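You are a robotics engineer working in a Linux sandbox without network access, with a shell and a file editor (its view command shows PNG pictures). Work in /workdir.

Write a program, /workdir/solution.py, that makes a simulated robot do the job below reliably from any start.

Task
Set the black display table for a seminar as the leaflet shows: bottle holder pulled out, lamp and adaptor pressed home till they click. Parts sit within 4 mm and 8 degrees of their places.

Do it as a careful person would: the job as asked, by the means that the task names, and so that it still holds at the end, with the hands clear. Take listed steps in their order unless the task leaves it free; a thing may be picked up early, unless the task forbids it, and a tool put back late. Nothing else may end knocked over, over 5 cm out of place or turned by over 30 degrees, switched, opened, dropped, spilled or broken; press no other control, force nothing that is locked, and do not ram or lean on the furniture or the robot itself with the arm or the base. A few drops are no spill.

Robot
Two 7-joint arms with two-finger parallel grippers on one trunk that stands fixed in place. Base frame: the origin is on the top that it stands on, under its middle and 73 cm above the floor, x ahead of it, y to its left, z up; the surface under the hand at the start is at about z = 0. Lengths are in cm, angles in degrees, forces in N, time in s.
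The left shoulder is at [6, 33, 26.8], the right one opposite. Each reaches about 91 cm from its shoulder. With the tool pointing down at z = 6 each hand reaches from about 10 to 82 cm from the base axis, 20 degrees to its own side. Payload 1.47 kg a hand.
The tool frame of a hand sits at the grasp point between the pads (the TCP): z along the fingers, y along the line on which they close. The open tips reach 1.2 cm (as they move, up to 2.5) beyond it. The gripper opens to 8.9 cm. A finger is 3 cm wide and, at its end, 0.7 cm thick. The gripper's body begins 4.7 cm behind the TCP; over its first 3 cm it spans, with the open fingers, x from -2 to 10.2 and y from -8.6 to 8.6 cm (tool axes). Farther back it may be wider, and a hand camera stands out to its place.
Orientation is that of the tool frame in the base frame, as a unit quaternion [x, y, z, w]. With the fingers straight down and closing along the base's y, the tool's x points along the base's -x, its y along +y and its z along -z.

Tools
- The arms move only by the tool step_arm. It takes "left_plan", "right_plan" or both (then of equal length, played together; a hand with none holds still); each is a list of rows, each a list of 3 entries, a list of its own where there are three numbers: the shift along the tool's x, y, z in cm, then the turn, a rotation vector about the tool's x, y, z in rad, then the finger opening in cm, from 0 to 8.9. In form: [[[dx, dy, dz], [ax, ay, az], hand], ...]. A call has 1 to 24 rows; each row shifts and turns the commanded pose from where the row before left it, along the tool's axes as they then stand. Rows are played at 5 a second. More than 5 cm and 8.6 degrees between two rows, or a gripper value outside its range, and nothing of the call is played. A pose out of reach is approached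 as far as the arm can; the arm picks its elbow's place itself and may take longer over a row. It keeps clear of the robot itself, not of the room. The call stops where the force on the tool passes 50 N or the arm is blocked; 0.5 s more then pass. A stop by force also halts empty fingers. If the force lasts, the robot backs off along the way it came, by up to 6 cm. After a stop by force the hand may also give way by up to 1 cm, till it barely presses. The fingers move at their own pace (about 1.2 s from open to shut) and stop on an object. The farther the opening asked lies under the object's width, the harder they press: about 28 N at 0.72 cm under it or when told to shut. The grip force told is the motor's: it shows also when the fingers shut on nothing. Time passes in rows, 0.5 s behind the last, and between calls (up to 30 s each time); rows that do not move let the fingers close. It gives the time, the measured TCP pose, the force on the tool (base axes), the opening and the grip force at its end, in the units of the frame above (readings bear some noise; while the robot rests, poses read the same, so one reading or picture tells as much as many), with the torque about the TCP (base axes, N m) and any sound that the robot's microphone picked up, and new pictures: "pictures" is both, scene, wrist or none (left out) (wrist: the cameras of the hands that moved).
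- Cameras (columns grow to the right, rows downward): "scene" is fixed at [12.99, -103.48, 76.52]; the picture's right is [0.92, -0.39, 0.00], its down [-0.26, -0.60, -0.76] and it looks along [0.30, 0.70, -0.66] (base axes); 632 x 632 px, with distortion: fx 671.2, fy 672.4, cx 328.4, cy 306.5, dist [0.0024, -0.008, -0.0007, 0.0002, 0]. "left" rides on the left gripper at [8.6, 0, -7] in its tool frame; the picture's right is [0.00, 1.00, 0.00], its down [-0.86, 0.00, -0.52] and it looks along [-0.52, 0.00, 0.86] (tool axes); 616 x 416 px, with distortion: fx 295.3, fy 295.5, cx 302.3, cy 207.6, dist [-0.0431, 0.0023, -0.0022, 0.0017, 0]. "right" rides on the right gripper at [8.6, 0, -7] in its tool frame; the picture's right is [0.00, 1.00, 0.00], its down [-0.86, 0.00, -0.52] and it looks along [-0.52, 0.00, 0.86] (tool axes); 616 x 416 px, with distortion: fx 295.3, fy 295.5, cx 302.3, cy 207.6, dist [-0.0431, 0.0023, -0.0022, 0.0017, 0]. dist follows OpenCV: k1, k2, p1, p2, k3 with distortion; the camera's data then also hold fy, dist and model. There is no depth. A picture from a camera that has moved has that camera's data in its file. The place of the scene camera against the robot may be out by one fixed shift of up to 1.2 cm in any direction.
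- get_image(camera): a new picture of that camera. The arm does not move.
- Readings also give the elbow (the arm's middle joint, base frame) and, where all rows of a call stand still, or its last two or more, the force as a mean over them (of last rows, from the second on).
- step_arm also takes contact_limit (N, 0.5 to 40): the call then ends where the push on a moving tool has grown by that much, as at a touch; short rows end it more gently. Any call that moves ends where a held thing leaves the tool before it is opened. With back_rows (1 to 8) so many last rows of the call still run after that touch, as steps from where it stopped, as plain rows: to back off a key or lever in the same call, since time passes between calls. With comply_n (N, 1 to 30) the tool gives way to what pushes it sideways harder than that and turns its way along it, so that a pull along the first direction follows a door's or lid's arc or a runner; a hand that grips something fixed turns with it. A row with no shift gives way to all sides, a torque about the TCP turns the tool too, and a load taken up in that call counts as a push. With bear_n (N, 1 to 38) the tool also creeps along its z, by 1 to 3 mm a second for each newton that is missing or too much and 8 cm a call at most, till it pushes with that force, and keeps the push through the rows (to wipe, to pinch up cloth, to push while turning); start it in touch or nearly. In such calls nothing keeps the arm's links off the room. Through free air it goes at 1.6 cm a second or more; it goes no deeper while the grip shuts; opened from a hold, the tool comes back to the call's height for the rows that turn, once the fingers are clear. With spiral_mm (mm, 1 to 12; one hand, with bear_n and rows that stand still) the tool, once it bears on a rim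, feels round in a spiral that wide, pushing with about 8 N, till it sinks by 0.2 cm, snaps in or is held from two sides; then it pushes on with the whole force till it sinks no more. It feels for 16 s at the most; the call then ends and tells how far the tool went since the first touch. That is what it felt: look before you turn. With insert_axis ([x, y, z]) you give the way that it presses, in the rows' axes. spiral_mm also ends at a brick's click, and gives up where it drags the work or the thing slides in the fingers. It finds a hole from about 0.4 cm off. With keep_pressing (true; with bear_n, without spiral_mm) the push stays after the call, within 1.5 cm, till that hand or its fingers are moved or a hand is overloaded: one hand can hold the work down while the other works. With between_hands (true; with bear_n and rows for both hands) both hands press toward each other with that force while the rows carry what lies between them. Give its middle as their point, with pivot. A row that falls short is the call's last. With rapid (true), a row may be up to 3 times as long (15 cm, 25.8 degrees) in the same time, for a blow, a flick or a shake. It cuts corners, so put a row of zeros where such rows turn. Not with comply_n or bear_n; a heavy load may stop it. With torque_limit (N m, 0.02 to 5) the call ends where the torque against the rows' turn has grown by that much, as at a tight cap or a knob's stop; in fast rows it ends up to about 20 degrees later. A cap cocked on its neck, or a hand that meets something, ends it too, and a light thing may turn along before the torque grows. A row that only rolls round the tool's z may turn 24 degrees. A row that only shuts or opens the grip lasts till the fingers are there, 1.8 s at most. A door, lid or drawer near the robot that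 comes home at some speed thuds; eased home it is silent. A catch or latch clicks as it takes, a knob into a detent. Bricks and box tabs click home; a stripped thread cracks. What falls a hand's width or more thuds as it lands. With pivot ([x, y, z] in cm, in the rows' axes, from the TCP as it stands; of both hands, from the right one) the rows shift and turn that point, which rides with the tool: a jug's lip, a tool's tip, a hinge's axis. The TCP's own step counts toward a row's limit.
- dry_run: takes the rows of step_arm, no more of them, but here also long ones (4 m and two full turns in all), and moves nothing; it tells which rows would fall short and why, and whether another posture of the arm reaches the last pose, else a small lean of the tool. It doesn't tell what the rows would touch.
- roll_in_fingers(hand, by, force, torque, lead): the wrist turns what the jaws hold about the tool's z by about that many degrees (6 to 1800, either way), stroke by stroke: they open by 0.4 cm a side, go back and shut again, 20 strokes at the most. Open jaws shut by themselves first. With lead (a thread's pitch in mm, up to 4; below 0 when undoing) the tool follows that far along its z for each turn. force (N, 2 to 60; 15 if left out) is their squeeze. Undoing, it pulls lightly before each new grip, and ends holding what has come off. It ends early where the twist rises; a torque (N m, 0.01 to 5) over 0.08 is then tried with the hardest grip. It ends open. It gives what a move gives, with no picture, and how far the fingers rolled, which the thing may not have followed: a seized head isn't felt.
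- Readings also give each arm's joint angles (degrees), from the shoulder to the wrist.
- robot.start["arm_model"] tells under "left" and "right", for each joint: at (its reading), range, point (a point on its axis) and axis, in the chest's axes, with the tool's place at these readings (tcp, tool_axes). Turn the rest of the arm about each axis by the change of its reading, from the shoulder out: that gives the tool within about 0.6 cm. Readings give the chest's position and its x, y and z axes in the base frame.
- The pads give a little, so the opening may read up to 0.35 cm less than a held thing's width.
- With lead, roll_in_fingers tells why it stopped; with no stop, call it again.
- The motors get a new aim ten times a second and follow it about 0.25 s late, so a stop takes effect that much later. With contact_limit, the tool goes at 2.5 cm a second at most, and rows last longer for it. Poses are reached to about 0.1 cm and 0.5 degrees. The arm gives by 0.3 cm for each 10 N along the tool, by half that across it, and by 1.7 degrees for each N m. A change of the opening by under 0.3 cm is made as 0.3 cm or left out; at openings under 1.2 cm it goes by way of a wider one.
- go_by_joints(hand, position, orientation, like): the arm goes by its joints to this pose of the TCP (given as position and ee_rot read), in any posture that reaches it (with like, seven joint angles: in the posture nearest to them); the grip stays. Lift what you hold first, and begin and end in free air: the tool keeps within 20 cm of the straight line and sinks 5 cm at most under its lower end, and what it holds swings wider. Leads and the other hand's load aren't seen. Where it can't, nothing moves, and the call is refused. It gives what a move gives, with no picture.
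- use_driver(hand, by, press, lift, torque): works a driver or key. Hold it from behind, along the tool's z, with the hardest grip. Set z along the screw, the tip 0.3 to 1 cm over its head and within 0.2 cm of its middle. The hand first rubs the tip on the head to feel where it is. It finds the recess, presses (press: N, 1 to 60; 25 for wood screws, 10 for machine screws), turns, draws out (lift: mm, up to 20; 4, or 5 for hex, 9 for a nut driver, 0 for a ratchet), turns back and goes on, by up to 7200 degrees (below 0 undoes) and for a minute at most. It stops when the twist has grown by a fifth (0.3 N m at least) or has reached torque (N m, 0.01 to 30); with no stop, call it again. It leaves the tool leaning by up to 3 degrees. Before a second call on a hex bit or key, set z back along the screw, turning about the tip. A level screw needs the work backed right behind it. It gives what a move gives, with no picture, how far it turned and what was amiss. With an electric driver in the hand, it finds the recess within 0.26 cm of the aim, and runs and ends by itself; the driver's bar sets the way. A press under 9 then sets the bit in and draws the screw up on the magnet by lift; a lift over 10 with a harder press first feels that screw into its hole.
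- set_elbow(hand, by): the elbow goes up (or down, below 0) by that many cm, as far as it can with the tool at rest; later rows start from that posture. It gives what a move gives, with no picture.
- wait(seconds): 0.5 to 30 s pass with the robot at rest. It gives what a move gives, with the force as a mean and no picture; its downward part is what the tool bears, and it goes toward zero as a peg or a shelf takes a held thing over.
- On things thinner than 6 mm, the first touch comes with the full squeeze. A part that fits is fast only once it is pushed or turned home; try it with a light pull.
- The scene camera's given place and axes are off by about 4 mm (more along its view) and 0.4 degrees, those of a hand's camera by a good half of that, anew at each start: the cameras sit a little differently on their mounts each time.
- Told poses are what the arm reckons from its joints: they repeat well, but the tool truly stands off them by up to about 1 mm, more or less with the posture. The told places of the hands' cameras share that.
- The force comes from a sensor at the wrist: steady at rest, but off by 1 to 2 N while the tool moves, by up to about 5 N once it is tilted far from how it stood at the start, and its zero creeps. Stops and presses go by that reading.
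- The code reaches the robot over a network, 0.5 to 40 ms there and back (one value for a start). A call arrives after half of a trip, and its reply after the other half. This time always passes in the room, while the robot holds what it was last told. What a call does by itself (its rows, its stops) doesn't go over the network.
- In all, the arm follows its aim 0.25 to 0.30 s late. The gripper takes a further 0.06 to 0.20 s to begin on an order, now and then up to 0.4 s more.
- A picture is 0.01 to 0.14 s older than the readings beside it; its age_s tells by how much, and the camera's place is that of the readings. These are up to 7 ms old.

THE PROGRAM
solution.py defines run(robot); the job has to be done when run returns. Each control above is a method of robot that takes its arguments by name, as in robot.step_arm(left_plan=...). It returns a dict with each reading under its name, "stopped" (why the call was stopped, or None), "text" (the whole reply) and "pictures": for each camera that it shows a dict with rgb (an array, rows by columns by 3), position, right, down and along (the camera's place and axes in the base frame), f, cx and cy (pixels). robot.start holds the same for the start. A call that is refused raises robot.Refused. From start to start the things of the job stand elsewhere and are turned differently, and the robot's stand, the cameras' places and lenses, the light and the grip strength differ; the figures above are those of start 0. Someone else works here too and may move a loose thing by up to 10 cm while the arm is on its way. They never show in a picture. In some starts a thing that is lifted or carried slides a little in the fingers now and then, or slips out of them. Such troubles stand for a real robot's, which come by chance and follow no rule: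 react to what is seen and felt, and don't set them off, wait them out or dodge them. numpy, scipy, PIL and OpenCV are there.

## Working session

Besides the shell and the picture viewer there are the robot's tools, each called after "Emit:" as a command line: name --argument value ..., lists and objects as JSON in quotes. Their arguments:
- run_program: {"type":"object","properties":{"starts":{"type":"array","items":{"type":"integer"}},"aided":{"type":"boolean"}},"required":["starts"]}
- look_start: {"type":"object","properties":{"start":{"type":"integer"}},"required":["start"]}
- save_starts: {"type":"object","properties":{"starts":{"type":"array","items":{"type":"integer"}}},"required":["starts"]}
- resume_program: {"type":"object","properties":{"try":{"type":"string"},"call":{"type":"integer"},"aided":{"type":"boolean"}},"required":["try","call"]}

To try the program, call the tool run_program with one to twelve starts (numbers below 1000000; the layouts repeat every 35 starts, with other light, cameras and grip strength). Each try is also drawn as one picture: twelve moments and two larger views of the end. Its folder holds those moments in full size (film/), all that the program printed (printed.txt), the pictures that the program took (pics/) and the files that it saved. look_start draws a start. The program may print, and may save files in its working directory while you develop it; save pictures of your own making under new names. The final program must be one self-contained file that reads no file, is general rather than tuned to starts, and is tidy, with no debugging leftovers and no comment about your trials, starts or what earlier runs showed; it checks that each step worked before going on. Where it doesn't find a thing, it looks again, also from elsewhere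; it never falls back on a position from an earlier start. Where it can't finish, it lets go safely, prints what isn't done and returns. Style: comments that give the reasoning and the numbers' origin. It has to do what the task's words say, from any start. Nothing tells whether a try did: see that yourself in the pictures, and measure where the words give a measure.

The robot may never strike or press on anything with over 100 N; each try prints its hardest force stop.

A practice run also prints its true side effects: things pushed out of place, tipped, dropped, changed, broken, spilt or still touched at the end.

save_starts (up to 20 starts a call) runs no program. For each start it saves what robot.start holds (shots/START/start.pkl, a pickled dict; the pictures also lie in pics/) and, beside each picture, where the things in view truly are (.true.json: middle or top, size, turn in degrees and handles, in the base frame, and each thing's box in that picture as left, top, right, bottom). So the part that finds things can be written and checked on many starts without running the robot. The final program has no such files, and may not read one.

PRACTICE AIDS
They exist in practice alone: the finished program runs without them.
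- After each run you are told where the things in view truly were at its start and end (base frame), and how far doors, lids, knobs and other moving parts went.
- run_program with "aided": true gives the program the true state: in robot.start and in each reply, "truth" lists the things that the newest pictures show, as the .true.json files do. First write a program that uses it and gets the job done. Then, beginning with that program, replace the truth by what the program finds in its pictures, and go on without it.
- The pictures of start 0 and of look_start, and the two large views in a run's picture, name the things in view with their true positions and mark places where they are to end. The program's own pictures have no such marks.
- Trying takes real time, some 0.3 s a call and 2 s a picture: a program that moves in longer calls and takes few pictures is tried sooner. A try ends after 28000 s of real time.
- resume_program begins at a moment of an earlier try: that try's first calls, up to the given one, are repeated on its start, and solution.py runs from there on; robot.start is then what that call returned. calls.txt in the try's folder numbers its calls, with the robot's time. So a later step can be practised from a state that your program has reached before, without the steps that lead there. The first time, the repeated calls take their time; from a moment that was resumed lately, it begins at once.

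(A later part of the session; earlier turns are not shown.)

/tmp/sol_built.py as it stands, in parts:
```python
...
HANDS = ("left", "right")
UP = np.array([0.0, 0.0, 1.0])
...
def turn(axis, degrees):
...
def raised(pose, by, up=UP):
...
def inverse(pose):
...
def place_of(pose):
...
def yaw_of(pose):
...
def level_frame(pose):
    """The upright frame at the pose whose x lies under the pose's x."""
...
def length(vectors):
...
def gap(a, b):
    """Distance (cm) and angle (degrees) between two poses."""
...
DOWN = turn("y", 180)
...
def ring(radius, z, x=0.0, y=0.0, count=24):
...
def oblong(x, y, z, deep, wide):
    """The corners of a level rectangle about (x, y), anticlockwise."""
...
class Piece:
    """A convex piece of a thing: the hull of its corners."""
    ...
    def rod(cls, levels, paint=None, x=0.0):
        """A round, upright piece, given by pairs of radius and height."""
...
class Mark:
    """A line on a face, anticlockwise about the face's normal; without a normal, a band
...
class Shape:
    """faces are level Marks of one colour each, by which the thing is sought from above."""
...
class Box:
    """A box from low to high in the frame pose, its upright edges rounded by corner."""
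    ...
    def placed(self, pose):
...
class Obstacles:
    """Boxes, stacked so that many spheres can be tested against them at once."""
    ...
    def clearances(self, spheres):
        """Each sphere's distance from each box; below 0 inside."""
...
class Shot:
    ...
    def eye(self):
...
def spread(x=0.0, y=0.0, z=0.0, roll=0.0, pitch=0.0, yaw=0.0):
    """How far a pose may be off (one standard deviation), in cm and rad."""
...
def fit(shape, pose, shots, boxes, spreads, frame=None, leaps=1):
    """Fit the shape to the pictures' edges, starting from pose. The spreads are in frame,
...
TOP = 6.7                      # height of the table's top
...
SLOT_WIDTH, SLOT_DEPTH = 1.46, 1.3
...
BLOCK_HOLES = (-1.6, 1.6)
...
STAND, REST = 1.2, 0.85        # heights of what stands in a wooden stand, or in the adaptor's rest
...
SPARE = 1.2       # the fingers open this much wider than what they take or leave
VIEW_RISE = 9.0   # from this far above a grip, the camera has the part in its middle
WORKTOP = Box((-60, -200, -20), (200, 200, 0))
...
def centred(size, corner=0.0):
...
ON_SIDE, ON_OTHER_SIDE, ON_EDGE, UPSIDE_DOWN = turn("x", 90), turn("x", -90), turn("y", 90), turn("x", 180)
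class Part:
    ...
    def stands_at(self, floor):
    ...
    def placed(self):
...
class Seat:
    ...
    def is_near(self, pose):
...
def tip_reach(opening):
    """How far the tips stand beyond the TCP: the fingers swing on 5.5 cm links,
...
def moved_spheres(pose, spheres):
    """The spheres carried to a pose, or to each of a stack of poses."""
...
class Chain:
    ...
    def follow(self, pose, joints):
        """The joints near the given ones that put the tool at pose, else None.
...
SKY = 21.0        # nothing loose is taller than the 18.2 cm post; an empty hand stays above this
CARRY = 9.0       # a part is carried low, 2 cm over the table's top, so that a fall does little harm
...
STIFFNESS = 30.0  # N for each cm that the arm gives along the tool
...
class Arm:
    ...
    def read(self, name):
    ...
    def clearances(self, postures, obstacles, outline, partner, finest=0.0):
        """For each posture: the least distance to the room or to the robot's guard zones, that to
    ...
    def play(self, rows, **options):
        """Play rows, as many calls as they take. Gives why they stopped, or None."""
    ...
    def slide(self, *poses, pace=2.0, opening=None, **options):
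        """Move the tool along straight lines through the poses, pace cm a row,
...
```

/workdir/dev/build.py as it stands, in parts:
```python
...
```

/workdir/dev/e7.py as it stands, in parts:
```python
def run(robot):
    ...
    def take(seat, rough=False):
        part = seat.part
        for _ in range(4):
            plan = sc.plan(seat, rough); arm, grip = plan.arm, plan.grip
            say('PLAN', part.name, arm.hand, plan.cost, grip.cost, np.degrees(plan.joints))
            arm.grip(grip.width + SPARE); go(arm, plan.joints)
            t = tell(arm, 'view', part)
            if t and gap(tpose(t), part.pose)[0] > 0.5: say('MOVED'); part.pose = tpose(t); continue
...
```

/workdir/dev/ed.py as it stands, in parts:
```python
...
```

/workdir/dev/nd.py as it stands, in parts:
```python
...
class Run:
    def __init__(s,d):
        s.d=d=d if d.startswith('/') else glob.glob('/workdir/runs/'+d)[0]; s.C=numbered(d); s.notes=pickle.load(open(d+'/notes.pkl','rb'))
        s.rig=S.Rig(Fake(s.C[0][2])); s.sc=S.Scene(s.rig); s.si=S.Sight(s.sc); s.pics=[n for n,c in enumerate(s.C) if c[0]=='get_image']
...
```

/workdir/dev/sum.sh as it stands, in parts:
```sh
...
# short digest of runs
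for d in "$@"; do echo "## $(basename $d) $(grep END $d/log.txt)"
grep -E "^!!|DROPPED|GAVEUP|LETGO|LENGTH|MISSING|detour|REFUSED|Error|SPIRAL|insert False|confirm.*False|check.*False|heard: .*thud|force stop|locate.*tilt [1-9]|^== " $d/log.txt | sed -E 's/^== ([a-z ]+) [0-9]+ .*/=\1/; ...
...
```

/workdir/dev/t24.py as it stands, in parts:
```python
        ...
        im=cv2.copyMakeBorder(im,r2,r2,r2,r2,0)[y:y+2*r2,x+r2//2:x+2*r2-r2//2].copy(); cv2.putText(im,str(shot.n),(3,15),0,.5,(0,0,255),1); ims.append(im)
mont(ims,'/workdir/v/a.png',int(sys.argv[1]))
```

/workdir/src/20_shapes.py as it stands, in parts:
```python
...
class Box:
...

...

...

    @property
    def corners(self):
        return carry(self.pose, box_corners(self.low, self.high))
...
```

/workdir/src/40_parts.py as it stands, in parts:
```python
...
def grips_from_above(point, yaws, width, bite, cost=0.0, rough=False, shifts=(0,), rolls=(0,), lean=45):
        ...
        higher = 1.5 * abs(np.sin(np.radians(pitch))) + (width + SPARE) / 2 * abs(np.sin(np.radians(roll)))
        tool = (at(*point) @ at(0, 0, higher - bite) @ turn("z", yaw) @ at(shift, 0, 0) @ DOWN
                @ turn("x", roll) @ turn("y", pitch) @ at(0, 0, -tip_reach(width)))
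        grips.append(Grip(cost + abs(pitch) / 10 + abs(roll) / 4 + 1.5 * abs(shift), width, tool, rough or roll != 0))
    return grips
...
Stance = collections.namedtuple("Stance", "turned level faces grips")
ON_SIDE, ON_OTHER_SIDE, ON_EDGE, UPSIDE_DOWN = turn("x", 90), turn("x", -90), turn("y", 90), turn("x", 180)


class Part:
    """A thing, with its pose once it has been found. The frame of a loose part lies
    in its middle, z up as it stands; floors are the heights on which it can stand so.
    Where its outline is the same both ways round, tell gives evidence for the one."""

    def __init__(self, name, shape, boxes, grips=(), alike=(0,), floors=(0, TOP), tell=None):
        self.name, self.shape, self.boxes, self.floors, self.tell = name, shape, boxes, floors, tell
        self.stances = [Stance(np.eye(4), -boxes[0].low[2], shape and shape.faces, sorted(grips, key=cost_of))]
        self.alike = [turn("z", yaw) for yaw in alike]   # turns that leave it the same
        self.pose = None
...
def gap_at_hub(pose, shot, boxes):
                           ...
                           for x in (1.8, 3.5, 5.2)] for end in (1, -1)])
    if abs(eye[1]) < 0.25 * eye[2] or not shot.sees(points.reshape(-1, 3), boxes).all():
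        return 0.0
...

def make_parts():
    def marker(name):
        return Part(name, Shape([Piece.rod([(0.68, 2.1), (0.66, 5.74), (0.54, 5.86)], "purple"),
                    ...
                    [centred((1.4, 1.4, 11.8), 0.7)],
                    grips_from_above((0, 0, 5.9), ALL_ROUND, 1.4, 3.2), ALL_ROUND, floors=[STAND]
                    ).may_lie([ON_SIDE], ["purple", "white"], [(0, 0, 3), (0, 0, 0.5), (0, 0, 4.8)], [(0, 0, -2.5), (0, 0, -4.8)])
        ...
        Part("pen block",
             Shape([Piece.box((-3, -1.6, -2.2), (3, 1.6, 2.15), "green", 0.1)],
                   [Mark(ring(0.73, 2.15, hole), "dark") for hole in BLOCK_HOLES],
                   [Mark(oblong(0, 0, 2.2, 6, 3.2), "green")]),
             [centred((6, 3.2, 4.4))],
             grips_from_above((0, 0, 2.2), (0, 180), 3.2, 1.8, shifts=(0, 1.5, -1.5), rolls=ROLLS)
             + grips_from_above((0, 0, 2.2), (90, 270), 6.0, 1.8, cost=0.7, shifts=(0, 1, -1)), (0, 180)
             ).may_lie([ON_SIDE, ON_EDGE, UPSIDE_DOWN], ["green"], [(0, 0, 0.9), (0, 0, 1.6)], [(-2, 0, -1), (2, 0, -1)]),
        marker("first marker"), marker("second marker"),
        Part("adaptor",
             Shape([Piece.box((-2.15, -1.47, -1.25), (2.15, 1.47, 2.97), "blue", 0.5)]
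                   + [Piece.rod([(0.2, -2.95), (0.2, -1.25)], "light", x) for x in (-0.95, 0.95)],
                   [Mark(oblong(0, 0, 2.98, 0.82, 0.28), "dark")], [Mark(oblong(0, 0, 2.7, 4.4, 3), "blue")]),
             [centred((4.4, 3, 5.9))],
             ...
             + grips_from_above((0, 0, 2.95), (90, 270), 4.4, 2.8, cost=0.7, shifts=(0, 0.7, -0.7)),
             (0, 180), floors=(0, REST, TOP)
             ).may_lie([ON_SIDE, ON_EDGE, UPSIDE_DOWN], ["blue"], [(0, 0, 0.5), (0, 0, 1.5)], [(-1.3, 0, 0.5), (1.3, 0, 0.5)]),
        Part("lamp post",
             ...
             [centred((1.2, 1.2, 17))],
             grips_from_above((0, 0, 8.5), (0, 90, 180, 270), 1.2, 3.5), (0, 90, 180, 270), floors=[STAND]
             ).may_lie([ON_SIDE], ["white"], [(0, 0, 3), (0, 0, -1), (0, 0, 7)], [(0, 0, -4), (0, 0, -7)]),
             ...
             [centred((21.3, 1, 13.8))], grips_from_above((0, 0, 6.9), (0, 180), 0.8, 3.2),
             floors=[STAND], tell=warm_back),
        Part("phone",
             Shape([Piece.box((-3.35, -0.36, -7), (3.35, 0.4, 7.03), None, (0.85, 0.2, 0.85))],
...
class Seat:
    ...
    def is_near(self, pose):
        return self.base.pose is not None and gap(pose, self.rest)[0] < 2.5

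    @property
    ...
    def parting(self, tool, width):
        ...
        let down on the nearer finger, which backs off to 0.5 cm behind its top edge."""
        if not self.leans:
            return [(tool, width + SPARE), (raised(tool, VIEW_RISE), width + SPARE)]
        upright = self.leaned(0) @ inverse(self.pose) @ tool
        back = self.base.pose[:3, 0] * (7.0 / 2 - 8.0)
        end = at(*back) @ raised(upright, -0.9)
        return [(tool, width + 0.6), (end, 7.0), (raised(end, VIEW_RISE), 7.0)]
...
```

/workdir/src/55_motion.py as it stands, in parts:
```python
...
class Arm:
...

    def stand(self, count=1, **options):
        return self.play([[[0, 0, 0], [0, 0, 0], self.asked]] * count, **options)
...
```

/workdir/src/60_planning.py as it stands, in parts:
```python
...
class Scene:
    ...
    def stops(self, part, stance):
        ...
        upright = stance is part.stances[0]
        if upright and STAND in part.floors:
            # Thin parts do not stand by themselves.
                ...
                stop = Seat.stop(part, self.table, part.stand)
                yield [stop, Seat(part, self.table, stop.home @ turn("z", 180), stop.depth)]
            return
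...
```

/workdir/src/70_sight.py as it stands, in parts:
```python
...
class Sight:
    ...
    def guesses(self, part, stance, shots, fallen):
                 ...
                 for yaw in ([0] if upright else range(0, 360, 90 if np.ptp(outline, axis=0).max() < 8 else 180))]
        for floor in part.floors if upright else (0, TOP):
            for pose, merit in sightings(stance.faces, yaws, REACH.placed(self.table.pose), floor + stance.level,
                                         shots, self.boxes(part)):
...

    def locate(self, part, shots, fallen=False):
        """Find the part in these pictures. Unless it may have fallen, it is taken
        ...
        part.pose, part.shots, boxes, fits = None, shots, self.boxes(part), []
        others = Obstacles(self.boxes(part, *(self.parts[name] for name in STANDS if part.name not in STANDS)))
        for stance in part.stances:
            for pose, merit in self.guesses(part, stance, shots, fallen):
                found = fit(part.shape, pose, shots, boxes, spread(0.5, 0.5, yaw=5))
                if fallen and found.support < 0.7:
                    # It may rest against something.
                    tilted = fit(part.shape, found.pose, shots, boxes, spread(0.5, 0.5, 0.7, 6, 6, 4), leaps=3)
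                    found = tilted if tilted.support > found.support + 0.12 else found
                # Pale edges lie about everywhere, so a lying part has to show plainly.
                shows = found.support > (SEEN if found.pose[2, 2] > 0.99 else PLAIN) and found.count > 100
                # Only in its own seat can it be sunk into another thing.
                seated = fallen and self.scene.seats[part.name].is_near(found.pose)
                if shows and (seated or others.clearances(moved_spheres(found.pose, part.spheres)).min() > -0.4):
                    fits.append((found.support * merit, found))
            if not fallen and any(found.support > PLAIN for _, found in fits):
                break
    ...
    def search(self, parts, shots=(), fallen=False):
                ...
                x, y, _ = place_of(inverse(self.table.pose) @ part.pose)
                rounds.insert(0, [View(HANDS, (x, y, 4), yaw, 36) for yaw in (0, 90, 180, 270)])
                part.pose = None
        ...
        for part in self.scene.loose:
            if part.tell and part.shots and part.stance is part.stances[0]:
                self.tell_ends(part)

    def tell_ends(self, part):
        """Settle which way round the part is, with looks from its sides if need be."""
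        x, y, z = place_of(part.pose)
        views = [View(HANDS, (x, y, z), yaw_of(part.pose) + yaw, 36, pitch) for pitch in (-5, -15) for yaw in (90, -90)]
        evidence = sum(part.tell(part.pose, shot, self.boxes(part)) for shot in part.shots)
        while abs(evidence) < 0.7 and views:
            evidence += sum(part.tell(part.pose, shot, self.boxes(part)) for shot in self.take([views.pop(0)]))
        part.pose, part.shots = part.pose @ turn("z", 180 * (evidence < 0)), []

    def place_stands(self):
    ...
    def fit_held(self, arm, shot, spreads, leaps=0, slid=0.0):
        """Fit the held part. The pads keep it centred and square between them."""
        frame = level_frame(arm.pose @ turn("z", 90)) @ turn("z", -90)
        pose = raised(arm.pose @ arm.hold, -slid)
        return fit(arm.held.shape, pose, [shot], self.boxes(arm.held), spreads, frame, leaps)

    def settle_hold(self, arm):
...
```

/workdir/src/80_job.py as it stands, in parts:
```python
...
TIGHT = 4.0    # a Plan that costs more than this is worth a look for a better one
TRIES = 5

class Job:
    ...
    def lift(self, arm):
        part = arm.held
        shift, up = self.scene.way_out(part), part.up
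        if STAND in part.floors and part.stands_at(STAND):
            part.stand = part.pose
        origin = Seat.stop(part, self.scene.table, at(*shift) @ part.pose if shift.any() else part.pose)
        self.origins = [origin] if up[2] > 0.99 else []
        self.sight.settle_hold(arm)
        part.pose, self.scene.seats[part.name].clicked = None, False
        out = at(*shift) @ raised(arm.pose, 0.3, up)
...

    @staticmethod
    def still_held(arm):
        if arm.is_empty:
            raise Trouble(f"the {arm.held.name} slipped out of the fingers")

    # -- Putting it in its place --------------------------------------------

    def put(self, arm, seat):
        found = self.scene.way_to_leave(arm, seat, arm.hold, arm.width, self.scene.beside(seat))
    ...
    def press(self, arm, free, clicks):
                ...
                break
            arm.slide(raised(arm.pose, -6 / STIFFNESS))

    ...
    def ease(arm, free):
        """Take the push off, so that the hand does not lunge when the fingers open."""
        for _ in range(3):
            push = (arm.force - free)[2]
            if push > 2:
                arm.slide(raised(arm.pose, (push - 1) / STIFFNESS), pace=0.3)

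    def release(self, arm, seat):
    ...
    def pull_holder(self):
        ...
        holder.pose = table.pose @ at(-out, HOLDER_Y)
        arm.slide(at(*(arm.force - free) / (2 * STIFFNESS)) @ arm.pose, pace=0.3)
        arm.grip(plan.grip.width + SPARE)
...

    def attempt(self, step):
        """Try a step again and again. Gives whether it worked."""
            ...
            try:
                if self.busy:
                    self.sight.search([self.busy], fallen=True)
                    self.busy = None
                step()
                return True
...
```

```bash
cd /workdir/dev && python3 - <<'E'
from ed import sub
sub('40_parts',
'''    in its middle, z up as it stands; floors are the heights on which it can stand so.
    Where its outline is the same both ways round, tell gives evidence for the one."""

    def __init__(self, name, shape, boxes, grips=(), alike=(0,), floors=(0, TOP), tell=None):
        self.name, self.shape, self.boxes, self.floors, self.tell = name, shape, boxes, floors, tell
''','''    in its middle, z up as it stands; floors are the heights on which it can stand so.
    flips are turns that leave its outline the same, and tell weighs a picture's evidence for one."""

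    def __init__(self, name, shape, boxes, grips=(), alike=(0,), floors=(0, TOP), tell=None, flips=(ABOUT_FACE,)):
        self.name, self.shape, self.boxes, self.floors = name, shape, boxes, floors
        self.tell, self.flips = tell, [np.eye(4), *flips]
''',
'''ON_SIDE, ON_OTHER_SIDE, ON_EDGE, UPSIDE_DOWN = turn("x", 90), turn("x", -90), turn("y", 90), turn("x", 180)
''','''ON_SIDE, ON_OTHER_SIDE, ON_EDGE, UPSIDE_DOWN = turn("x", 90), turn("x", -90), turn("y", 90), turn("x", 180)
ABOUT_FACE = turn("z", 180)
THIN = (STAND, 0, TOP)   # a thin part's floors: it begins in a stand, but may land on its end anywhere
''',
'''    @property
    def up(self):''','''    def turn_by(self, flip):
        """Apply the flip. Of the like poses that result, keep the one that its stance's grips are for."""
        self.pose = self.pose @ flip
        top = self.stance.turned[2, :3]
        self.pose = max((self.pose @ alike for alike in self.alike), key=lambda pose: round(pose[2, :3] @ top, 3))

    @property
    def is_thin(self):
        return STAND in self.floors

    @property
    def up(self):''',
'''def make_parts():
''','''def showing(features, body):
    """A tell that counts the points of a part's small features that are seen, less those
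    that are not although the Box body leaves them in view."""
    def tell(pose, shot, boxes):
        found = fit(features, pose, [shot], boxes + [body.placed(pose)], spread(0.05, 0.05, 0.05), leaps=0)
        return (found.support - 0.3) * found.count / 15
    return tell


def make_parts():
    holes = [Mark(ring(0.73, 2.15, hole), "dark") for hole in BLOCK_HOLES]
    pins = [Piece.rod([(0.2, -2.95), (0.2, -1.25)], "light", x) for x in (-0.95, 0.95)]
    port = [Mark(oblong(0, 0, 2.98, 0.82, 0.28), "dark")]

''',
'ALL_ROUND, floors=[STAND]','ALL_ROUND, floors=THIN',
'(0, 90, 180, 270), floors=[STAND]','(0, 90, 180, 270), floors=THIN',
'''             floors=[STAND], tell=warm_back),''','''             floors=(*THIN, TOP - SLOT_DEPTH), tell=warm_back),''',
'''             floors=[STAND], tell=warm_back
''','''             floors=(*THIN, TOP - SLOT_DEPTH), tell=warm_back
''',
'''"green", 0.1)],
                   [Mark(ring(0.73, 2.15, hole), "dark") for hole in BLOCK_HOLES],
                   [Mark(oblong(0, 0, 2.2, 6, 3.2), "green")]),''','''"green", 0.1)], holes,
                   [Mark(oblong(0, 0, 2.2, 6, 3.2), "green")]),''',
'''shifts=(0, 1, -1)), (0, 180)
''','''shifts=(0, 1, -1)), (0, 180),
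             tell=showing(Shape(marks=holes), centred((5, 2.2, 3.4))), flips=[UPSIDE_DOWN]
''',
'''"blue", 0.5)]
                   + [Piece.rod([(0.2, -2.95), (0.2, -1.25)], "light", x) for x in (-0.95, 0.95)],
                   [Mark(oblong(0, 0, 2.98, 0.82, 0.28), "dark")], [Mark(oblong(0, 0, 2.7, 4.4, 3), "blue")]),''',
'''"blue", 0.5), *pins], port,
                   [Mark(oblong(0, 0, 2.7, 4.4, 3), "blue")]),''',
'''             (0, 180), floors=(0, REST, TOP)
''','''             (0, 180), floors=(0, REST, TOP),
             tell=showing(Shape(pins, port, spacing=0.2), Box((-2, -1.3, -1.1), (2, 1.3, 2.6))),
             flips=[at(0, 0, 0.86) @ turn("y", angle) @ at(0, 0, -0.86) for angle in (90, 180, 270)]
''',
'''        tool = (at(*point) @ at(0, 0, higher - bite) @ turn("z", yaw) @ at(shift, 0, 0) @ DOWN
                @ turn("x", roll) @ turn("y", pitch) @ at(0, 0, -tip_reach(width)))
''','''        tool = (at(*point) @ at(0, 0, higher - bite / 2) @ turn("z", yaw) @ at(shift, 0, 0) @ DOWN
                @ turn("x", roll) @ at(0, 0, bite / 2) @ turn("y", pitch) @ at(0, 0, -tip_reach(width)))
''',
'''        return self.base.pose is not None and gap(pose, self.rest)[0] < 2.5
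''','''        return self.base.pose is not None and min(gap(pose, self.rest)[0], gap(pose, self.pose)[0]) < 2.5
''',
'''        if not self.leans:
            return [(tool, width + SPARE), (raised(tool, VIEW_RISE), width + SPARE)]
''','''        if not self.leans:
            # A finger that lies under the part has to come out from there first.
            out = [tool @ at(0, 0, -5)] * int(abs(tool[2, 1]) > 0.5)
            return [(pose, width + SPARE) for pose in (tool, *out, raised([tool, *out][-1], VIEW_RISE))]
''')
sub('60_planning','if upright and STAND in part.floors:','if upright and part.is_thin:',
 'stop.home @ turn("z", 180), stop.depth','stop.home @ ABOUT_FACE, stop.depth')
sub('55_motion','''    def stand(self, count=1''','''    def nudge(self, shift):
        """Shift the aim of a hand that bears on something, and so may not follow."""
        self.play([[(shift @ self.pose[:3, :3]).tolist(), [0, 0, 0], self.asked]])

    def stand(self, count=1''')
sub('80_job','''        if STAND in part.floors and part.stands_at(STAND):
''','''        if part.is_thin and part.stand is None and part.stands_at(STAND):
''',
'arm.slide(raised(arm.pose, -6 / STIFFNESS))','arm.nudge(-6 / STIFFNESS * UP)',
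'''        for _ in range(3):
            push = (arm.force - free)[2]
            if push > 2:
                arm.slide(raised(arm.pose, (push - 1) / STIFFNESS), pace=0.3)
''','''        for _ in range(4):
            push = (arm.force - free)[2]
            if push > 2:
                arm.nudge(min(push - 1, 15) / STIFFNESS * UP)
''',
'arm.slide(at(*(arm.force - free) / (2 * STIFFNESS)) @ arm.pose, pace=0.3)','arm.nudge((arm.force - free) / (2 * STIFFNESS))',
'''        part = arm.held
        for stop in itertools.islice(itertools.chain(self.origins, *self.scene.stops(part, part.stances[0])), 12):
            if arm.held and not arm.is_empty:
                with contextlib.suppress(Trouble):
                    self.put(arm, stop)
''','''        part = arm.held
        for stop in itertools.islice(itertools.chain(self.origins, *self.scene.stops(part, part.stances[0])), 12):
            with contextlib.suppress(Trouble):
                # The part may still be in a hole. If it is fast there, it stays.
                if not arm.held or arm.is_empty or self.draw_out(arm):
                    break
                self.put(arm, stop)
''',
'''    def attempt(self, step):''','''    @staticmethod
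    def draw_out(arm):
        """Raise the held part till it is clear of every hole. Gives a reason if it does not come."""
        spheres = moved_spheres(arm.pose @ arm.hold, arm.held.spheres)
        low = (spheres[:, 2] - spheres[:, 3]).min()
        return arm.slide(raised(arm.pose, 6 if low < CARRY + 1 or 17 < low < SKY + 1 else 0), pace=0.5, contact_limit=10)

    def attempt(self, step):''',
'''                if self.busy:
                    self.sight.search([self.busy], fallen=True)
                    self.busy = None
''','''                if self.busy:
                    self.sight.search([part for part in self.scene.loose if part is self.busy or part.pose is None], fallen=True)
                    self.busy = None
''','TRIES = 5','TRIES = 7')

sub('70_sight',
'''        for floor in part.floors if upright else (0, TOP):
''','''        floors = part.floors if upright else (0, TOP, *[STAND] * part.is_thin)
        for floor in floors if fallen or not part.is_thin else [STAND]:
''',
'''        others = Obstacles(self.boxes(part, *(self.parts[name] for name in STANDS if part.name not in STANDS)))
        for stance in part.stances:
            for pose, merit in self.guesses(part, stance, shots, fallen):
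                found = fit(part.shape, pose, shots, boxes, spread(0.5, 0.5, yaw=5))
                if fallen and found.support < 0.7:
                    # It may rest against something.
                    tilted = fit(part.shape, found.pose, shots, boxes, spread(0.5, 0.5, 0.7, 6, 6, 4), leaps=3)
                    found = tilted if tilted.support > found.support + 0.12 else found
                # Pale edges lie about everywhere, so a lying part has to show plainly.
                shows = found.support > (SEEN if found.pose[2, 2] > 0.99 else PLAIN) and found.count > 100
                # Only in its own seat can it be sunk into another thing.
                seated = fallen and self.scene.seats[part.name].is_near(found.pose)
                if shows and (seated or others.clearances(moved_spheres(found.pose, part.spheres)).min() > -0.4):
                    fits.append((found.support * merit, found))
''','''        for stance in part.stances:
            for pose, merit in self.guesses(part, stance, shots, fallen):
                found = fit(part.shape, pose, shots, boxes, spread(0.5, 0.5, yaw=5))
                if fallen and found.support < 0.9:
                    tilted = fit(part.shape, found.pose, shots, boxes, spread(0.5, 0.5, 0.7, 6, 6, 4), leaps=3)
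                    if tilted.support > found.support + (0.06 if self.is_propped(part, tilted.pose) else 0.25):
                        found = tilted
                # Pale edges lie about everywhere, so a lying part has to show plainly.
                shows = found.support > (SEEN if found.pose[2, 2] > 0.99 else PLAIN) and found.count > 100
                if shows and self.has_room(part, found.pose):
                    fits.append((found.support * merit, found))
''',
'''    def locate(self, part, shots, fallen=False):''','''    def has_room(self, part, pose):
        """Only in its own seat or in a stand can a part be sunk into another thing."""
        if part.name in self.scene.seats and self.scene.seats[part.name].is_near(pose):
            return True
        stands = [self.parts[name] for name in STANDS if part.name not in STANDS]
        return Obstacles([WORKTOP, *self.boxes(part, *stands)]).clearances(moved_spheres(pose, part.spheres)).min() > -0.4

    def is_propped(self, part, pose):
        """Whether something is near enough to the part's raised side to hold it there."""
        spheres = moved_spheres(pose, part.spheres)
        high = spheres[spheres[:, 2] > spheres[:, 2].min() + 0.8]
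        return (self.scene.obstacles(part).clearances(high) < 0.6).any() if len(high) else False

    def locate(self, part, shots, fallen=False):''',
'rounds.insert(0, [View(HANDS, (x, y, 4), yaw, 36) for yaw in (0, 90, 180, 270)])',
'rounds.insert(0, [View(HANDS, (x, y, 4), yaw, 36, 5) for yaw in (0, 90, 180, 270)])',
'''            if part.tell and part.shots and part.stance is part.stances[0]:
                self.tell_ends(part)
''','''            if part.tell and part.shots and part.pose is not None:
                self.tell_ends(part)
''',
'''        x, y, z = place_of(part.pose)
        views = [View(HANDS, (x, y, z), yaw_of(part.pose) + yaw, 36, pitch) for pitch in (-5, -15) for yaw in (90, -90)]
        evidence = sum(part.tell(part.pose, shot, self.boxes(part)) for shot in part.shots)
        while abs(evidence) < 0.7 and views:
            evidence += sum(part.tell(part.pose, shot, self.boxes(part)) for shot in self.take([views.pop(0)]))
        part.pose, part.shots = part.pose @ turn("z", 180 * (evidence < 0)), []
''','''        def weigh(shots):
            return np.array([sum(part.tell(part.pose @ flip, shot, self.boxes(part)) for shot in shots) for flip in flips])

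        flips = [flip for flip in part.flips if flip is part.flips[0] or self.has_room(part, part.pose @ flip)]
        heading = yaw_of(part.pose @ inverse(part.stance.turned))
        views = [View(HANDS, place_of(part.pose), heading + yaw, distance, pitch) for yaw, distance, pitch in
                 [(90, 36, -5), (-90, 36, -5), (90, 32, -20), (-90, 32, -20), (0, 32, -20), (180, 32, -20)]]
        evidence = weigh(part.shots)
        while views and (evidence > evidence.max() - 1.4).sum() > 1:
            evidence = evidence + weigh(self.take([views.pop(0)]))
        part.turn_by(flips[evidence.argmax()])
        part.shots = []
''',
'''        frame = level_frame(arm.pose @ turn("z", 90)) @ turn("z", -90)
        pose = raised(arm.pose @ arm.hold, -slid)
        return fit(arm.held.shape, pose, [shot], self.boxes(arm.held), spreads, frame, leaps)
''','''        # The frame lies in the pads' plane, its z as far up as that allows.
        x, _, z = arm.pose[2, :3]
        frame = arm.pose @ turn("y", np.degrees(np.arctan2(x, z)))
        pose = raised(arm.pose @ arm.hold, -slid * frame[2, 2], frame[:3, 2])
        return fit(arm.held.shape, pose, [shot], self.boxes(arm.held), spreads, frame, leaps)
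''')
sub('40_parts','''    if abs(eye[1]) < 0.25 * eye[2] or''','''    if pose[2, 2] < 0.9 or abs(eye[1]) < 0.25 * eye[2] or''')
E
cat > ep.py <<'E'
"""ep.py : offline locate + tell on recorded fall episodes; overlays go to v/a.png"""
from nd import *
import re
eps=[]
for d in sorted(g for a in sys.argv[1].split(',') for g in glob.glob('/workdir/runs/'+a)):
    L=open(d+'/log.txt').read().split('\n'); last=None
    for l in L:
        if m:=re.match(r'!! (\d+)',l): last=int(m[1])
        elif (m:=re.match(r' +(\d+) locate ([a-z ]+) (\d+) ',l)) and last is not None:
            if len(sys.argv)<3 or re.search(sys.argv[2],m[2]): eps.append((d,m[2],last,int(m[1])))
            last=None
ims=[]; runs={}
for d,name,n0,n1 in eps:
    if d not in runs: runs={d:Run(d)}
    R=runs[d]; note=[x for x in R.notes if x['n']<=n0][-1]; R.restore(note); sc=R.sc
    for a in sc.arms: a.held=None
    shots=[R.shot(n) for n in R.pics if n0<n<=n1 and R.C[n][1]['camera']!='scene']; part=sc.parts[name]; part.pose=None
    st=[x['poses'][name] for x in R.notes if x['poses'][name] is not None]; part.stand=st[0] if part.is_thin else None
    F=S.fit; log=[]; t0=time.time()
    def spy(*a,**k): r=F(*a,**k); log.append(r); return r
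    S.fit=spy; ok=R.si.locate(part,shots,True); S.fit=F
    txt=f'{d[-12:]} {name} {n0}-{n1} {len(shots)} {time.time()-t0:.0f}s '
    if ok:
        f=next(f for f in log if f.pose is part.pose); txt+='%.2f/%d %s up %s'%(f.support,f.count,S.place_of(S.inverse(sc.table.pose)@part.pose).round(1),part.pose[2,:3])
        if part.tell: txt+=' tell '+str([round(float(sum(part.tell(part.pose@fl,s,R.si.boxes(part)) for s in shots)),1) if R.si.has_room(part,part.pose@fl) else None for fl in part.flips])
        ts=[t for s in shots for t in s.truth if t['name']==NAMES[name] and S.length(S.place_of(part.pose)-t['centre'])<4]
        if ts: txt+=' err %s t%s'%((S.place_of(part.pose)-ts[-1]['centre']).round(1),ts[-1]['tilt'])
    else: txt+='NONE best '+str([(round(f.support,2),f.count,S.place_of(S.inverse(sc.table.pose)@f.pose).round().tolist()) for f in sorted((f for f in log if f.count>100),key=lambda f:-f.support)[:2]])
    print(len(ims),txt.replace('  ',' '),flush=True)
    s=shots[0]
    ims.append(cv2.resize(overlay(s,[(part.shape,part.pose,(0,0,255))],crop=(S.place_of(part.pose),70)) if ok else s.raw[...,::-1],(280,280)))
mont(ims,sys.argv[3] if len(sys.argv)>3 else '/workdir/v/a.png',6)
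E
export OMP_NUM_THREADS=1 OPENBLAS_NUM_THREADS=1; timeout 570 python3 ep.py '019_*,018_start52' 'block|adaptor' /workdir/v/a.png > /tmp/o1 2>&1 & timeout 570 python3 ep.py '019_*' 'marker|post|head|bottle|phone' /workdir/v/b.png > /tmp/o2 2>&1; wait; cat /tmp/o1 /tmp/o2 | cut -c1-200
```

```text
0 /018_start52 pen block 71-97 4 13s 0.69/355 [-14.9 -14.8  1.6] up [-0. 1. 0.] tell [0.0, -0.0] err [ 0.1 -0.1 0. ] t90
1 /018_start52 pen block 97-114 4 13s 0.71/356 [-14.9 -14.8  1.6] up [-0. 1. 0.] tell [0.0, 0.0] err [ 0.1 -0.  0. ] t90
2 /018_start52 pen block 114-131 4 12s 0.71/356 [-14.9 -14.8  1.6] up [-0. 1. 0.] tell [0.0, 0.0] err [ 0. -0. 0.] t90
3 /018_start52 pen block 131-148 4 12s 0.73/356 [-14.9 -14.8  1.6] up [-0. 1. 0.] tell [0.0, 0.0] err [ 0. -0. 0.] t90
4 019_start137 pen block 81-95 4 14s 0.75/356 [ -7.1 -16.5  1.6] up [-0. 1. 0.] tell [0.0, 0.0] err [ 0.1 -0. -0. ] t90
5 019_start137 adaptor 438-453 4 12s 0.64/273 [-15.2 40.  4.8] up [ 0.05 -0.15 -0.99] tell [-3.1, -1.6, 2.1, -1.8]
6 019_start137 adaptor 508-566 13 23s NONE best [(0.48, 1062, [-17.0, 43.0, 1.0]), (0.48, 1061, [-17.0, 43.0, 1.0])]
7 019_start141 pen block 77-92 4 12s 0.73/375 [-13.3  2.1  1.6] up [0. 1. 0.] tell [1.4, 0.0] err [ 0.1 0.1 -0. ] t90
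8 019_start141 adaptor 367-388 3 12s 0.87/277 [-11.3 -1.1  2.2] up [-1. 0. -0.] tell [3.7, -2.5, -1.8, None] err [ 0. 0. -0.] t90
9 019_start141 adaptor 406-420 4 12s 0.80/335 [-6.3 4.6 2.2] up [-1. 0. 0.] tell [4.1, -3.4, -1.5, None] err [-0.  0.1 -0. ] t90
10 019_start141 adaptor 469-481 4 11s 0.63/277 [-9.8 22.6 3. ] up [ 0. 0. -1.] tell [5.1, -1.8, None, -2.2] err [ 0.1 0.1 -0.1] t180
11 019_start150 pen block 105-119 4 12s 0.60/368 [-5.9 14.2 1.6] up [-0. 1. 0.] tell [0.5, 0.0] err [-0.1 -0. -0. ] t90
12 019_start150 pen block 140-153 4 12s 0.72/356 [-5.9 14.3 1.6] up [ 0. 1. -0.] tell [0.0, 0.0] err [-0.1 0. -0. ] t90
13 019_start150 adaptor 730-744 4 13s 0.74/355 [-11.4 21.3  1.5] up [ 0. 1. -0.] tell [6.7, -2.1, -2.7, -2.5] err [-0. -0.1 -0. ] t90
0 019_start137 first marker 194-208 4 8s 0.86/402 [14.4 15.6 12.6] up [ 0. -0. 1.]
1 019_start137 second marker 311-325 4 7s 0.85/401 [13.4 25.4 12.6] up [0. 0. 1.]
2 019_start137 lamp post 629-643 4 8s 0.90/580 [ 6.  7.5 15.2] up [ 0. -0. 1.] err [0.1 0. 0. ] t0
3 019_start137 lamp post 707-720 4 7s 0.59/117 [ 6.6 -31.3  8.5] up [0. 0. 1.]
4 019_start137 lamp post 785-798 4 10s 0.58/432 [-15.8 -21.2  1.8] up [-0. 1. -0.]
5 019_start137 bottle 840-855 4 7s 0.83/646 [-13.1 39.8  2.9] up [-0.06 1.  -0.03] err [ 0.1 -0. -0. ] t90
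6 019_start137 phone 1003-1021 4 11s 0.90/539 [ -0.5 -43.7  1.9] up [0.12 0.97 0.22] tell [0.2, -0.2] err [-0.1 -0.2 -0.1] t100
7 019_start141 bottle 123-139 4 5s 0.79/589 [-20.6 35.2  8.3] up [0. 0. 1.] err [-0.1 0.1 -0. ] t0
8 019_start141 first marker 201-215 4 7s 0.87/403 [15.3 25.1 12.6] up [0. 0. 1.] err [0.1 0.1 0. ] t0
9 019_start141 second marker 315-329 4 6s 0.79/312 [17.7 40.1 7.1] up [0. 0. 1.] err [0. 0. 0.] t0
10 019_start141 lamp post 607-621 4 7s 0.81/488 [20.9 30.1 9.6] up [-0.  0.08 1. ]
11 019_start141 lamp head 678-692 4 24s 0.84/544 [-10.8 -18.1  1.3] up [ 0. -1. 0.] tell [0.0, 0.0]
12 019_start141 lamp head 745-757 4 22s 0.66/465 [ 8. -1.5 7.7] up [0. 0. 1.] tell [2.5, -2.5]
13 019_start141 lamp head 768-782 4 23s 0.93/541 [ 8.1 -1.5 8. ] up [ 0. -1. 0.] tell [0.0, 0.0]
14 019_start150 first marker 226-240 4 7s 0.85/399 [ 7.9 20.9 12.6] up [ 0. -0. 1.]
15 019_start150 second marker 346-360 4 8s 0.95/409 [ 7.8 40.5 1.7] up [ 0.03 0.98 -0.18]
16 019_start150 second marker 485-542 13 17s 0.71/290 [ 7.9 20.9 12.6] up [ 0. -0. 1.] err [ 0. 0. -0.] t0
17 019_start150 second marker 604-622 4 8s 0.98/407 [ 6.2 14.5 7.4] up [-0. 1. 0.] err [-0. 0. -0.] t90
18 019_start150 lamp post 850-864 4 8s 0.63/580 [-6.5 7.9 8.5] up [ 0. -0. 1.] err [-0. 0. -0.] t0
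19 019_start150 lamp post 873-886 4 8s 0.68/580 [-6.6 8.  8.5] up [ 0. -0. 1.] err [-0. 0. -0.] t0
20 019_start150 lamp post 891-904 4 8s 0.65/580 [-6.6 7.9 8.5] up [ 0. -0. 1.] err [-0. 0. -0.] t0
21 019_start150 bottle 1043-1058 4 7s 0.58/691 [ 0.6 33.2 5. ] up [-0.08 0.97 0.23] err [ 0.3 -0.2 -0.4] t70
22 019_start150 bottle 1113-1160 9 7s 0.61/1311 [-22.1 -6.4  8.3] up [-0. -0. 1.] err [-0. -0.1 -0. ] t0
23 019_start150 phone 1351-1365 4 7s NONE best [(0.58, 240, [21.0, -24.0, 6.0]), (0.58, 280, [13.0, 1.0, 7.0])]
```

```bash
cd /workdir; ls; wc -l src/*; ls runs | tail -5; ls dev
```

```text
dev
pics
runs
shots
solution.py
src
start0
v
   109 src/10_geometry.py
   176 src/20_shapes.py
   173 src/30_camera.py
   154 src/35_fitting.py
   346 src/40_parts.py
   156 src/50_arm.py
   285 src/55_motion.py
   198 src/60_planning.py
   287 src/70_sight.py
   310 src/80_job.py
  2194 total
018_start80
018_start88
019_start137
019_start141
019_start150
base.py
build.py
cal1.pkl
calls.py
data.py
drop.py
dry.py
ds.py
e1.py
e2.py
e3.py
e4.py
e5.py
e6.py
e7.py
e8.py
ed.py
ep.py
fall.py
kin.py
log.sh
m_table.py
meas.py
mont.py
nd.py
opt.py
ov.py
plantest.py
rec.py
refine.py
show.py
spy.py
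stub.py
sum.sh
t10.py
t11.py
t12.py
t13.py
t14.py
t15.py
t16.py
t17.py
t18.py
t19.py
t2.py
t20.py
t21.py
t22.py
t23.py
t24.py
t25.py
t26.py
t27.py
t28.py
t3.py
t4.py
t5.py
t6.py
t7.py
t8.py
t9.py
t_find.py
truths.pkl
why.py
```

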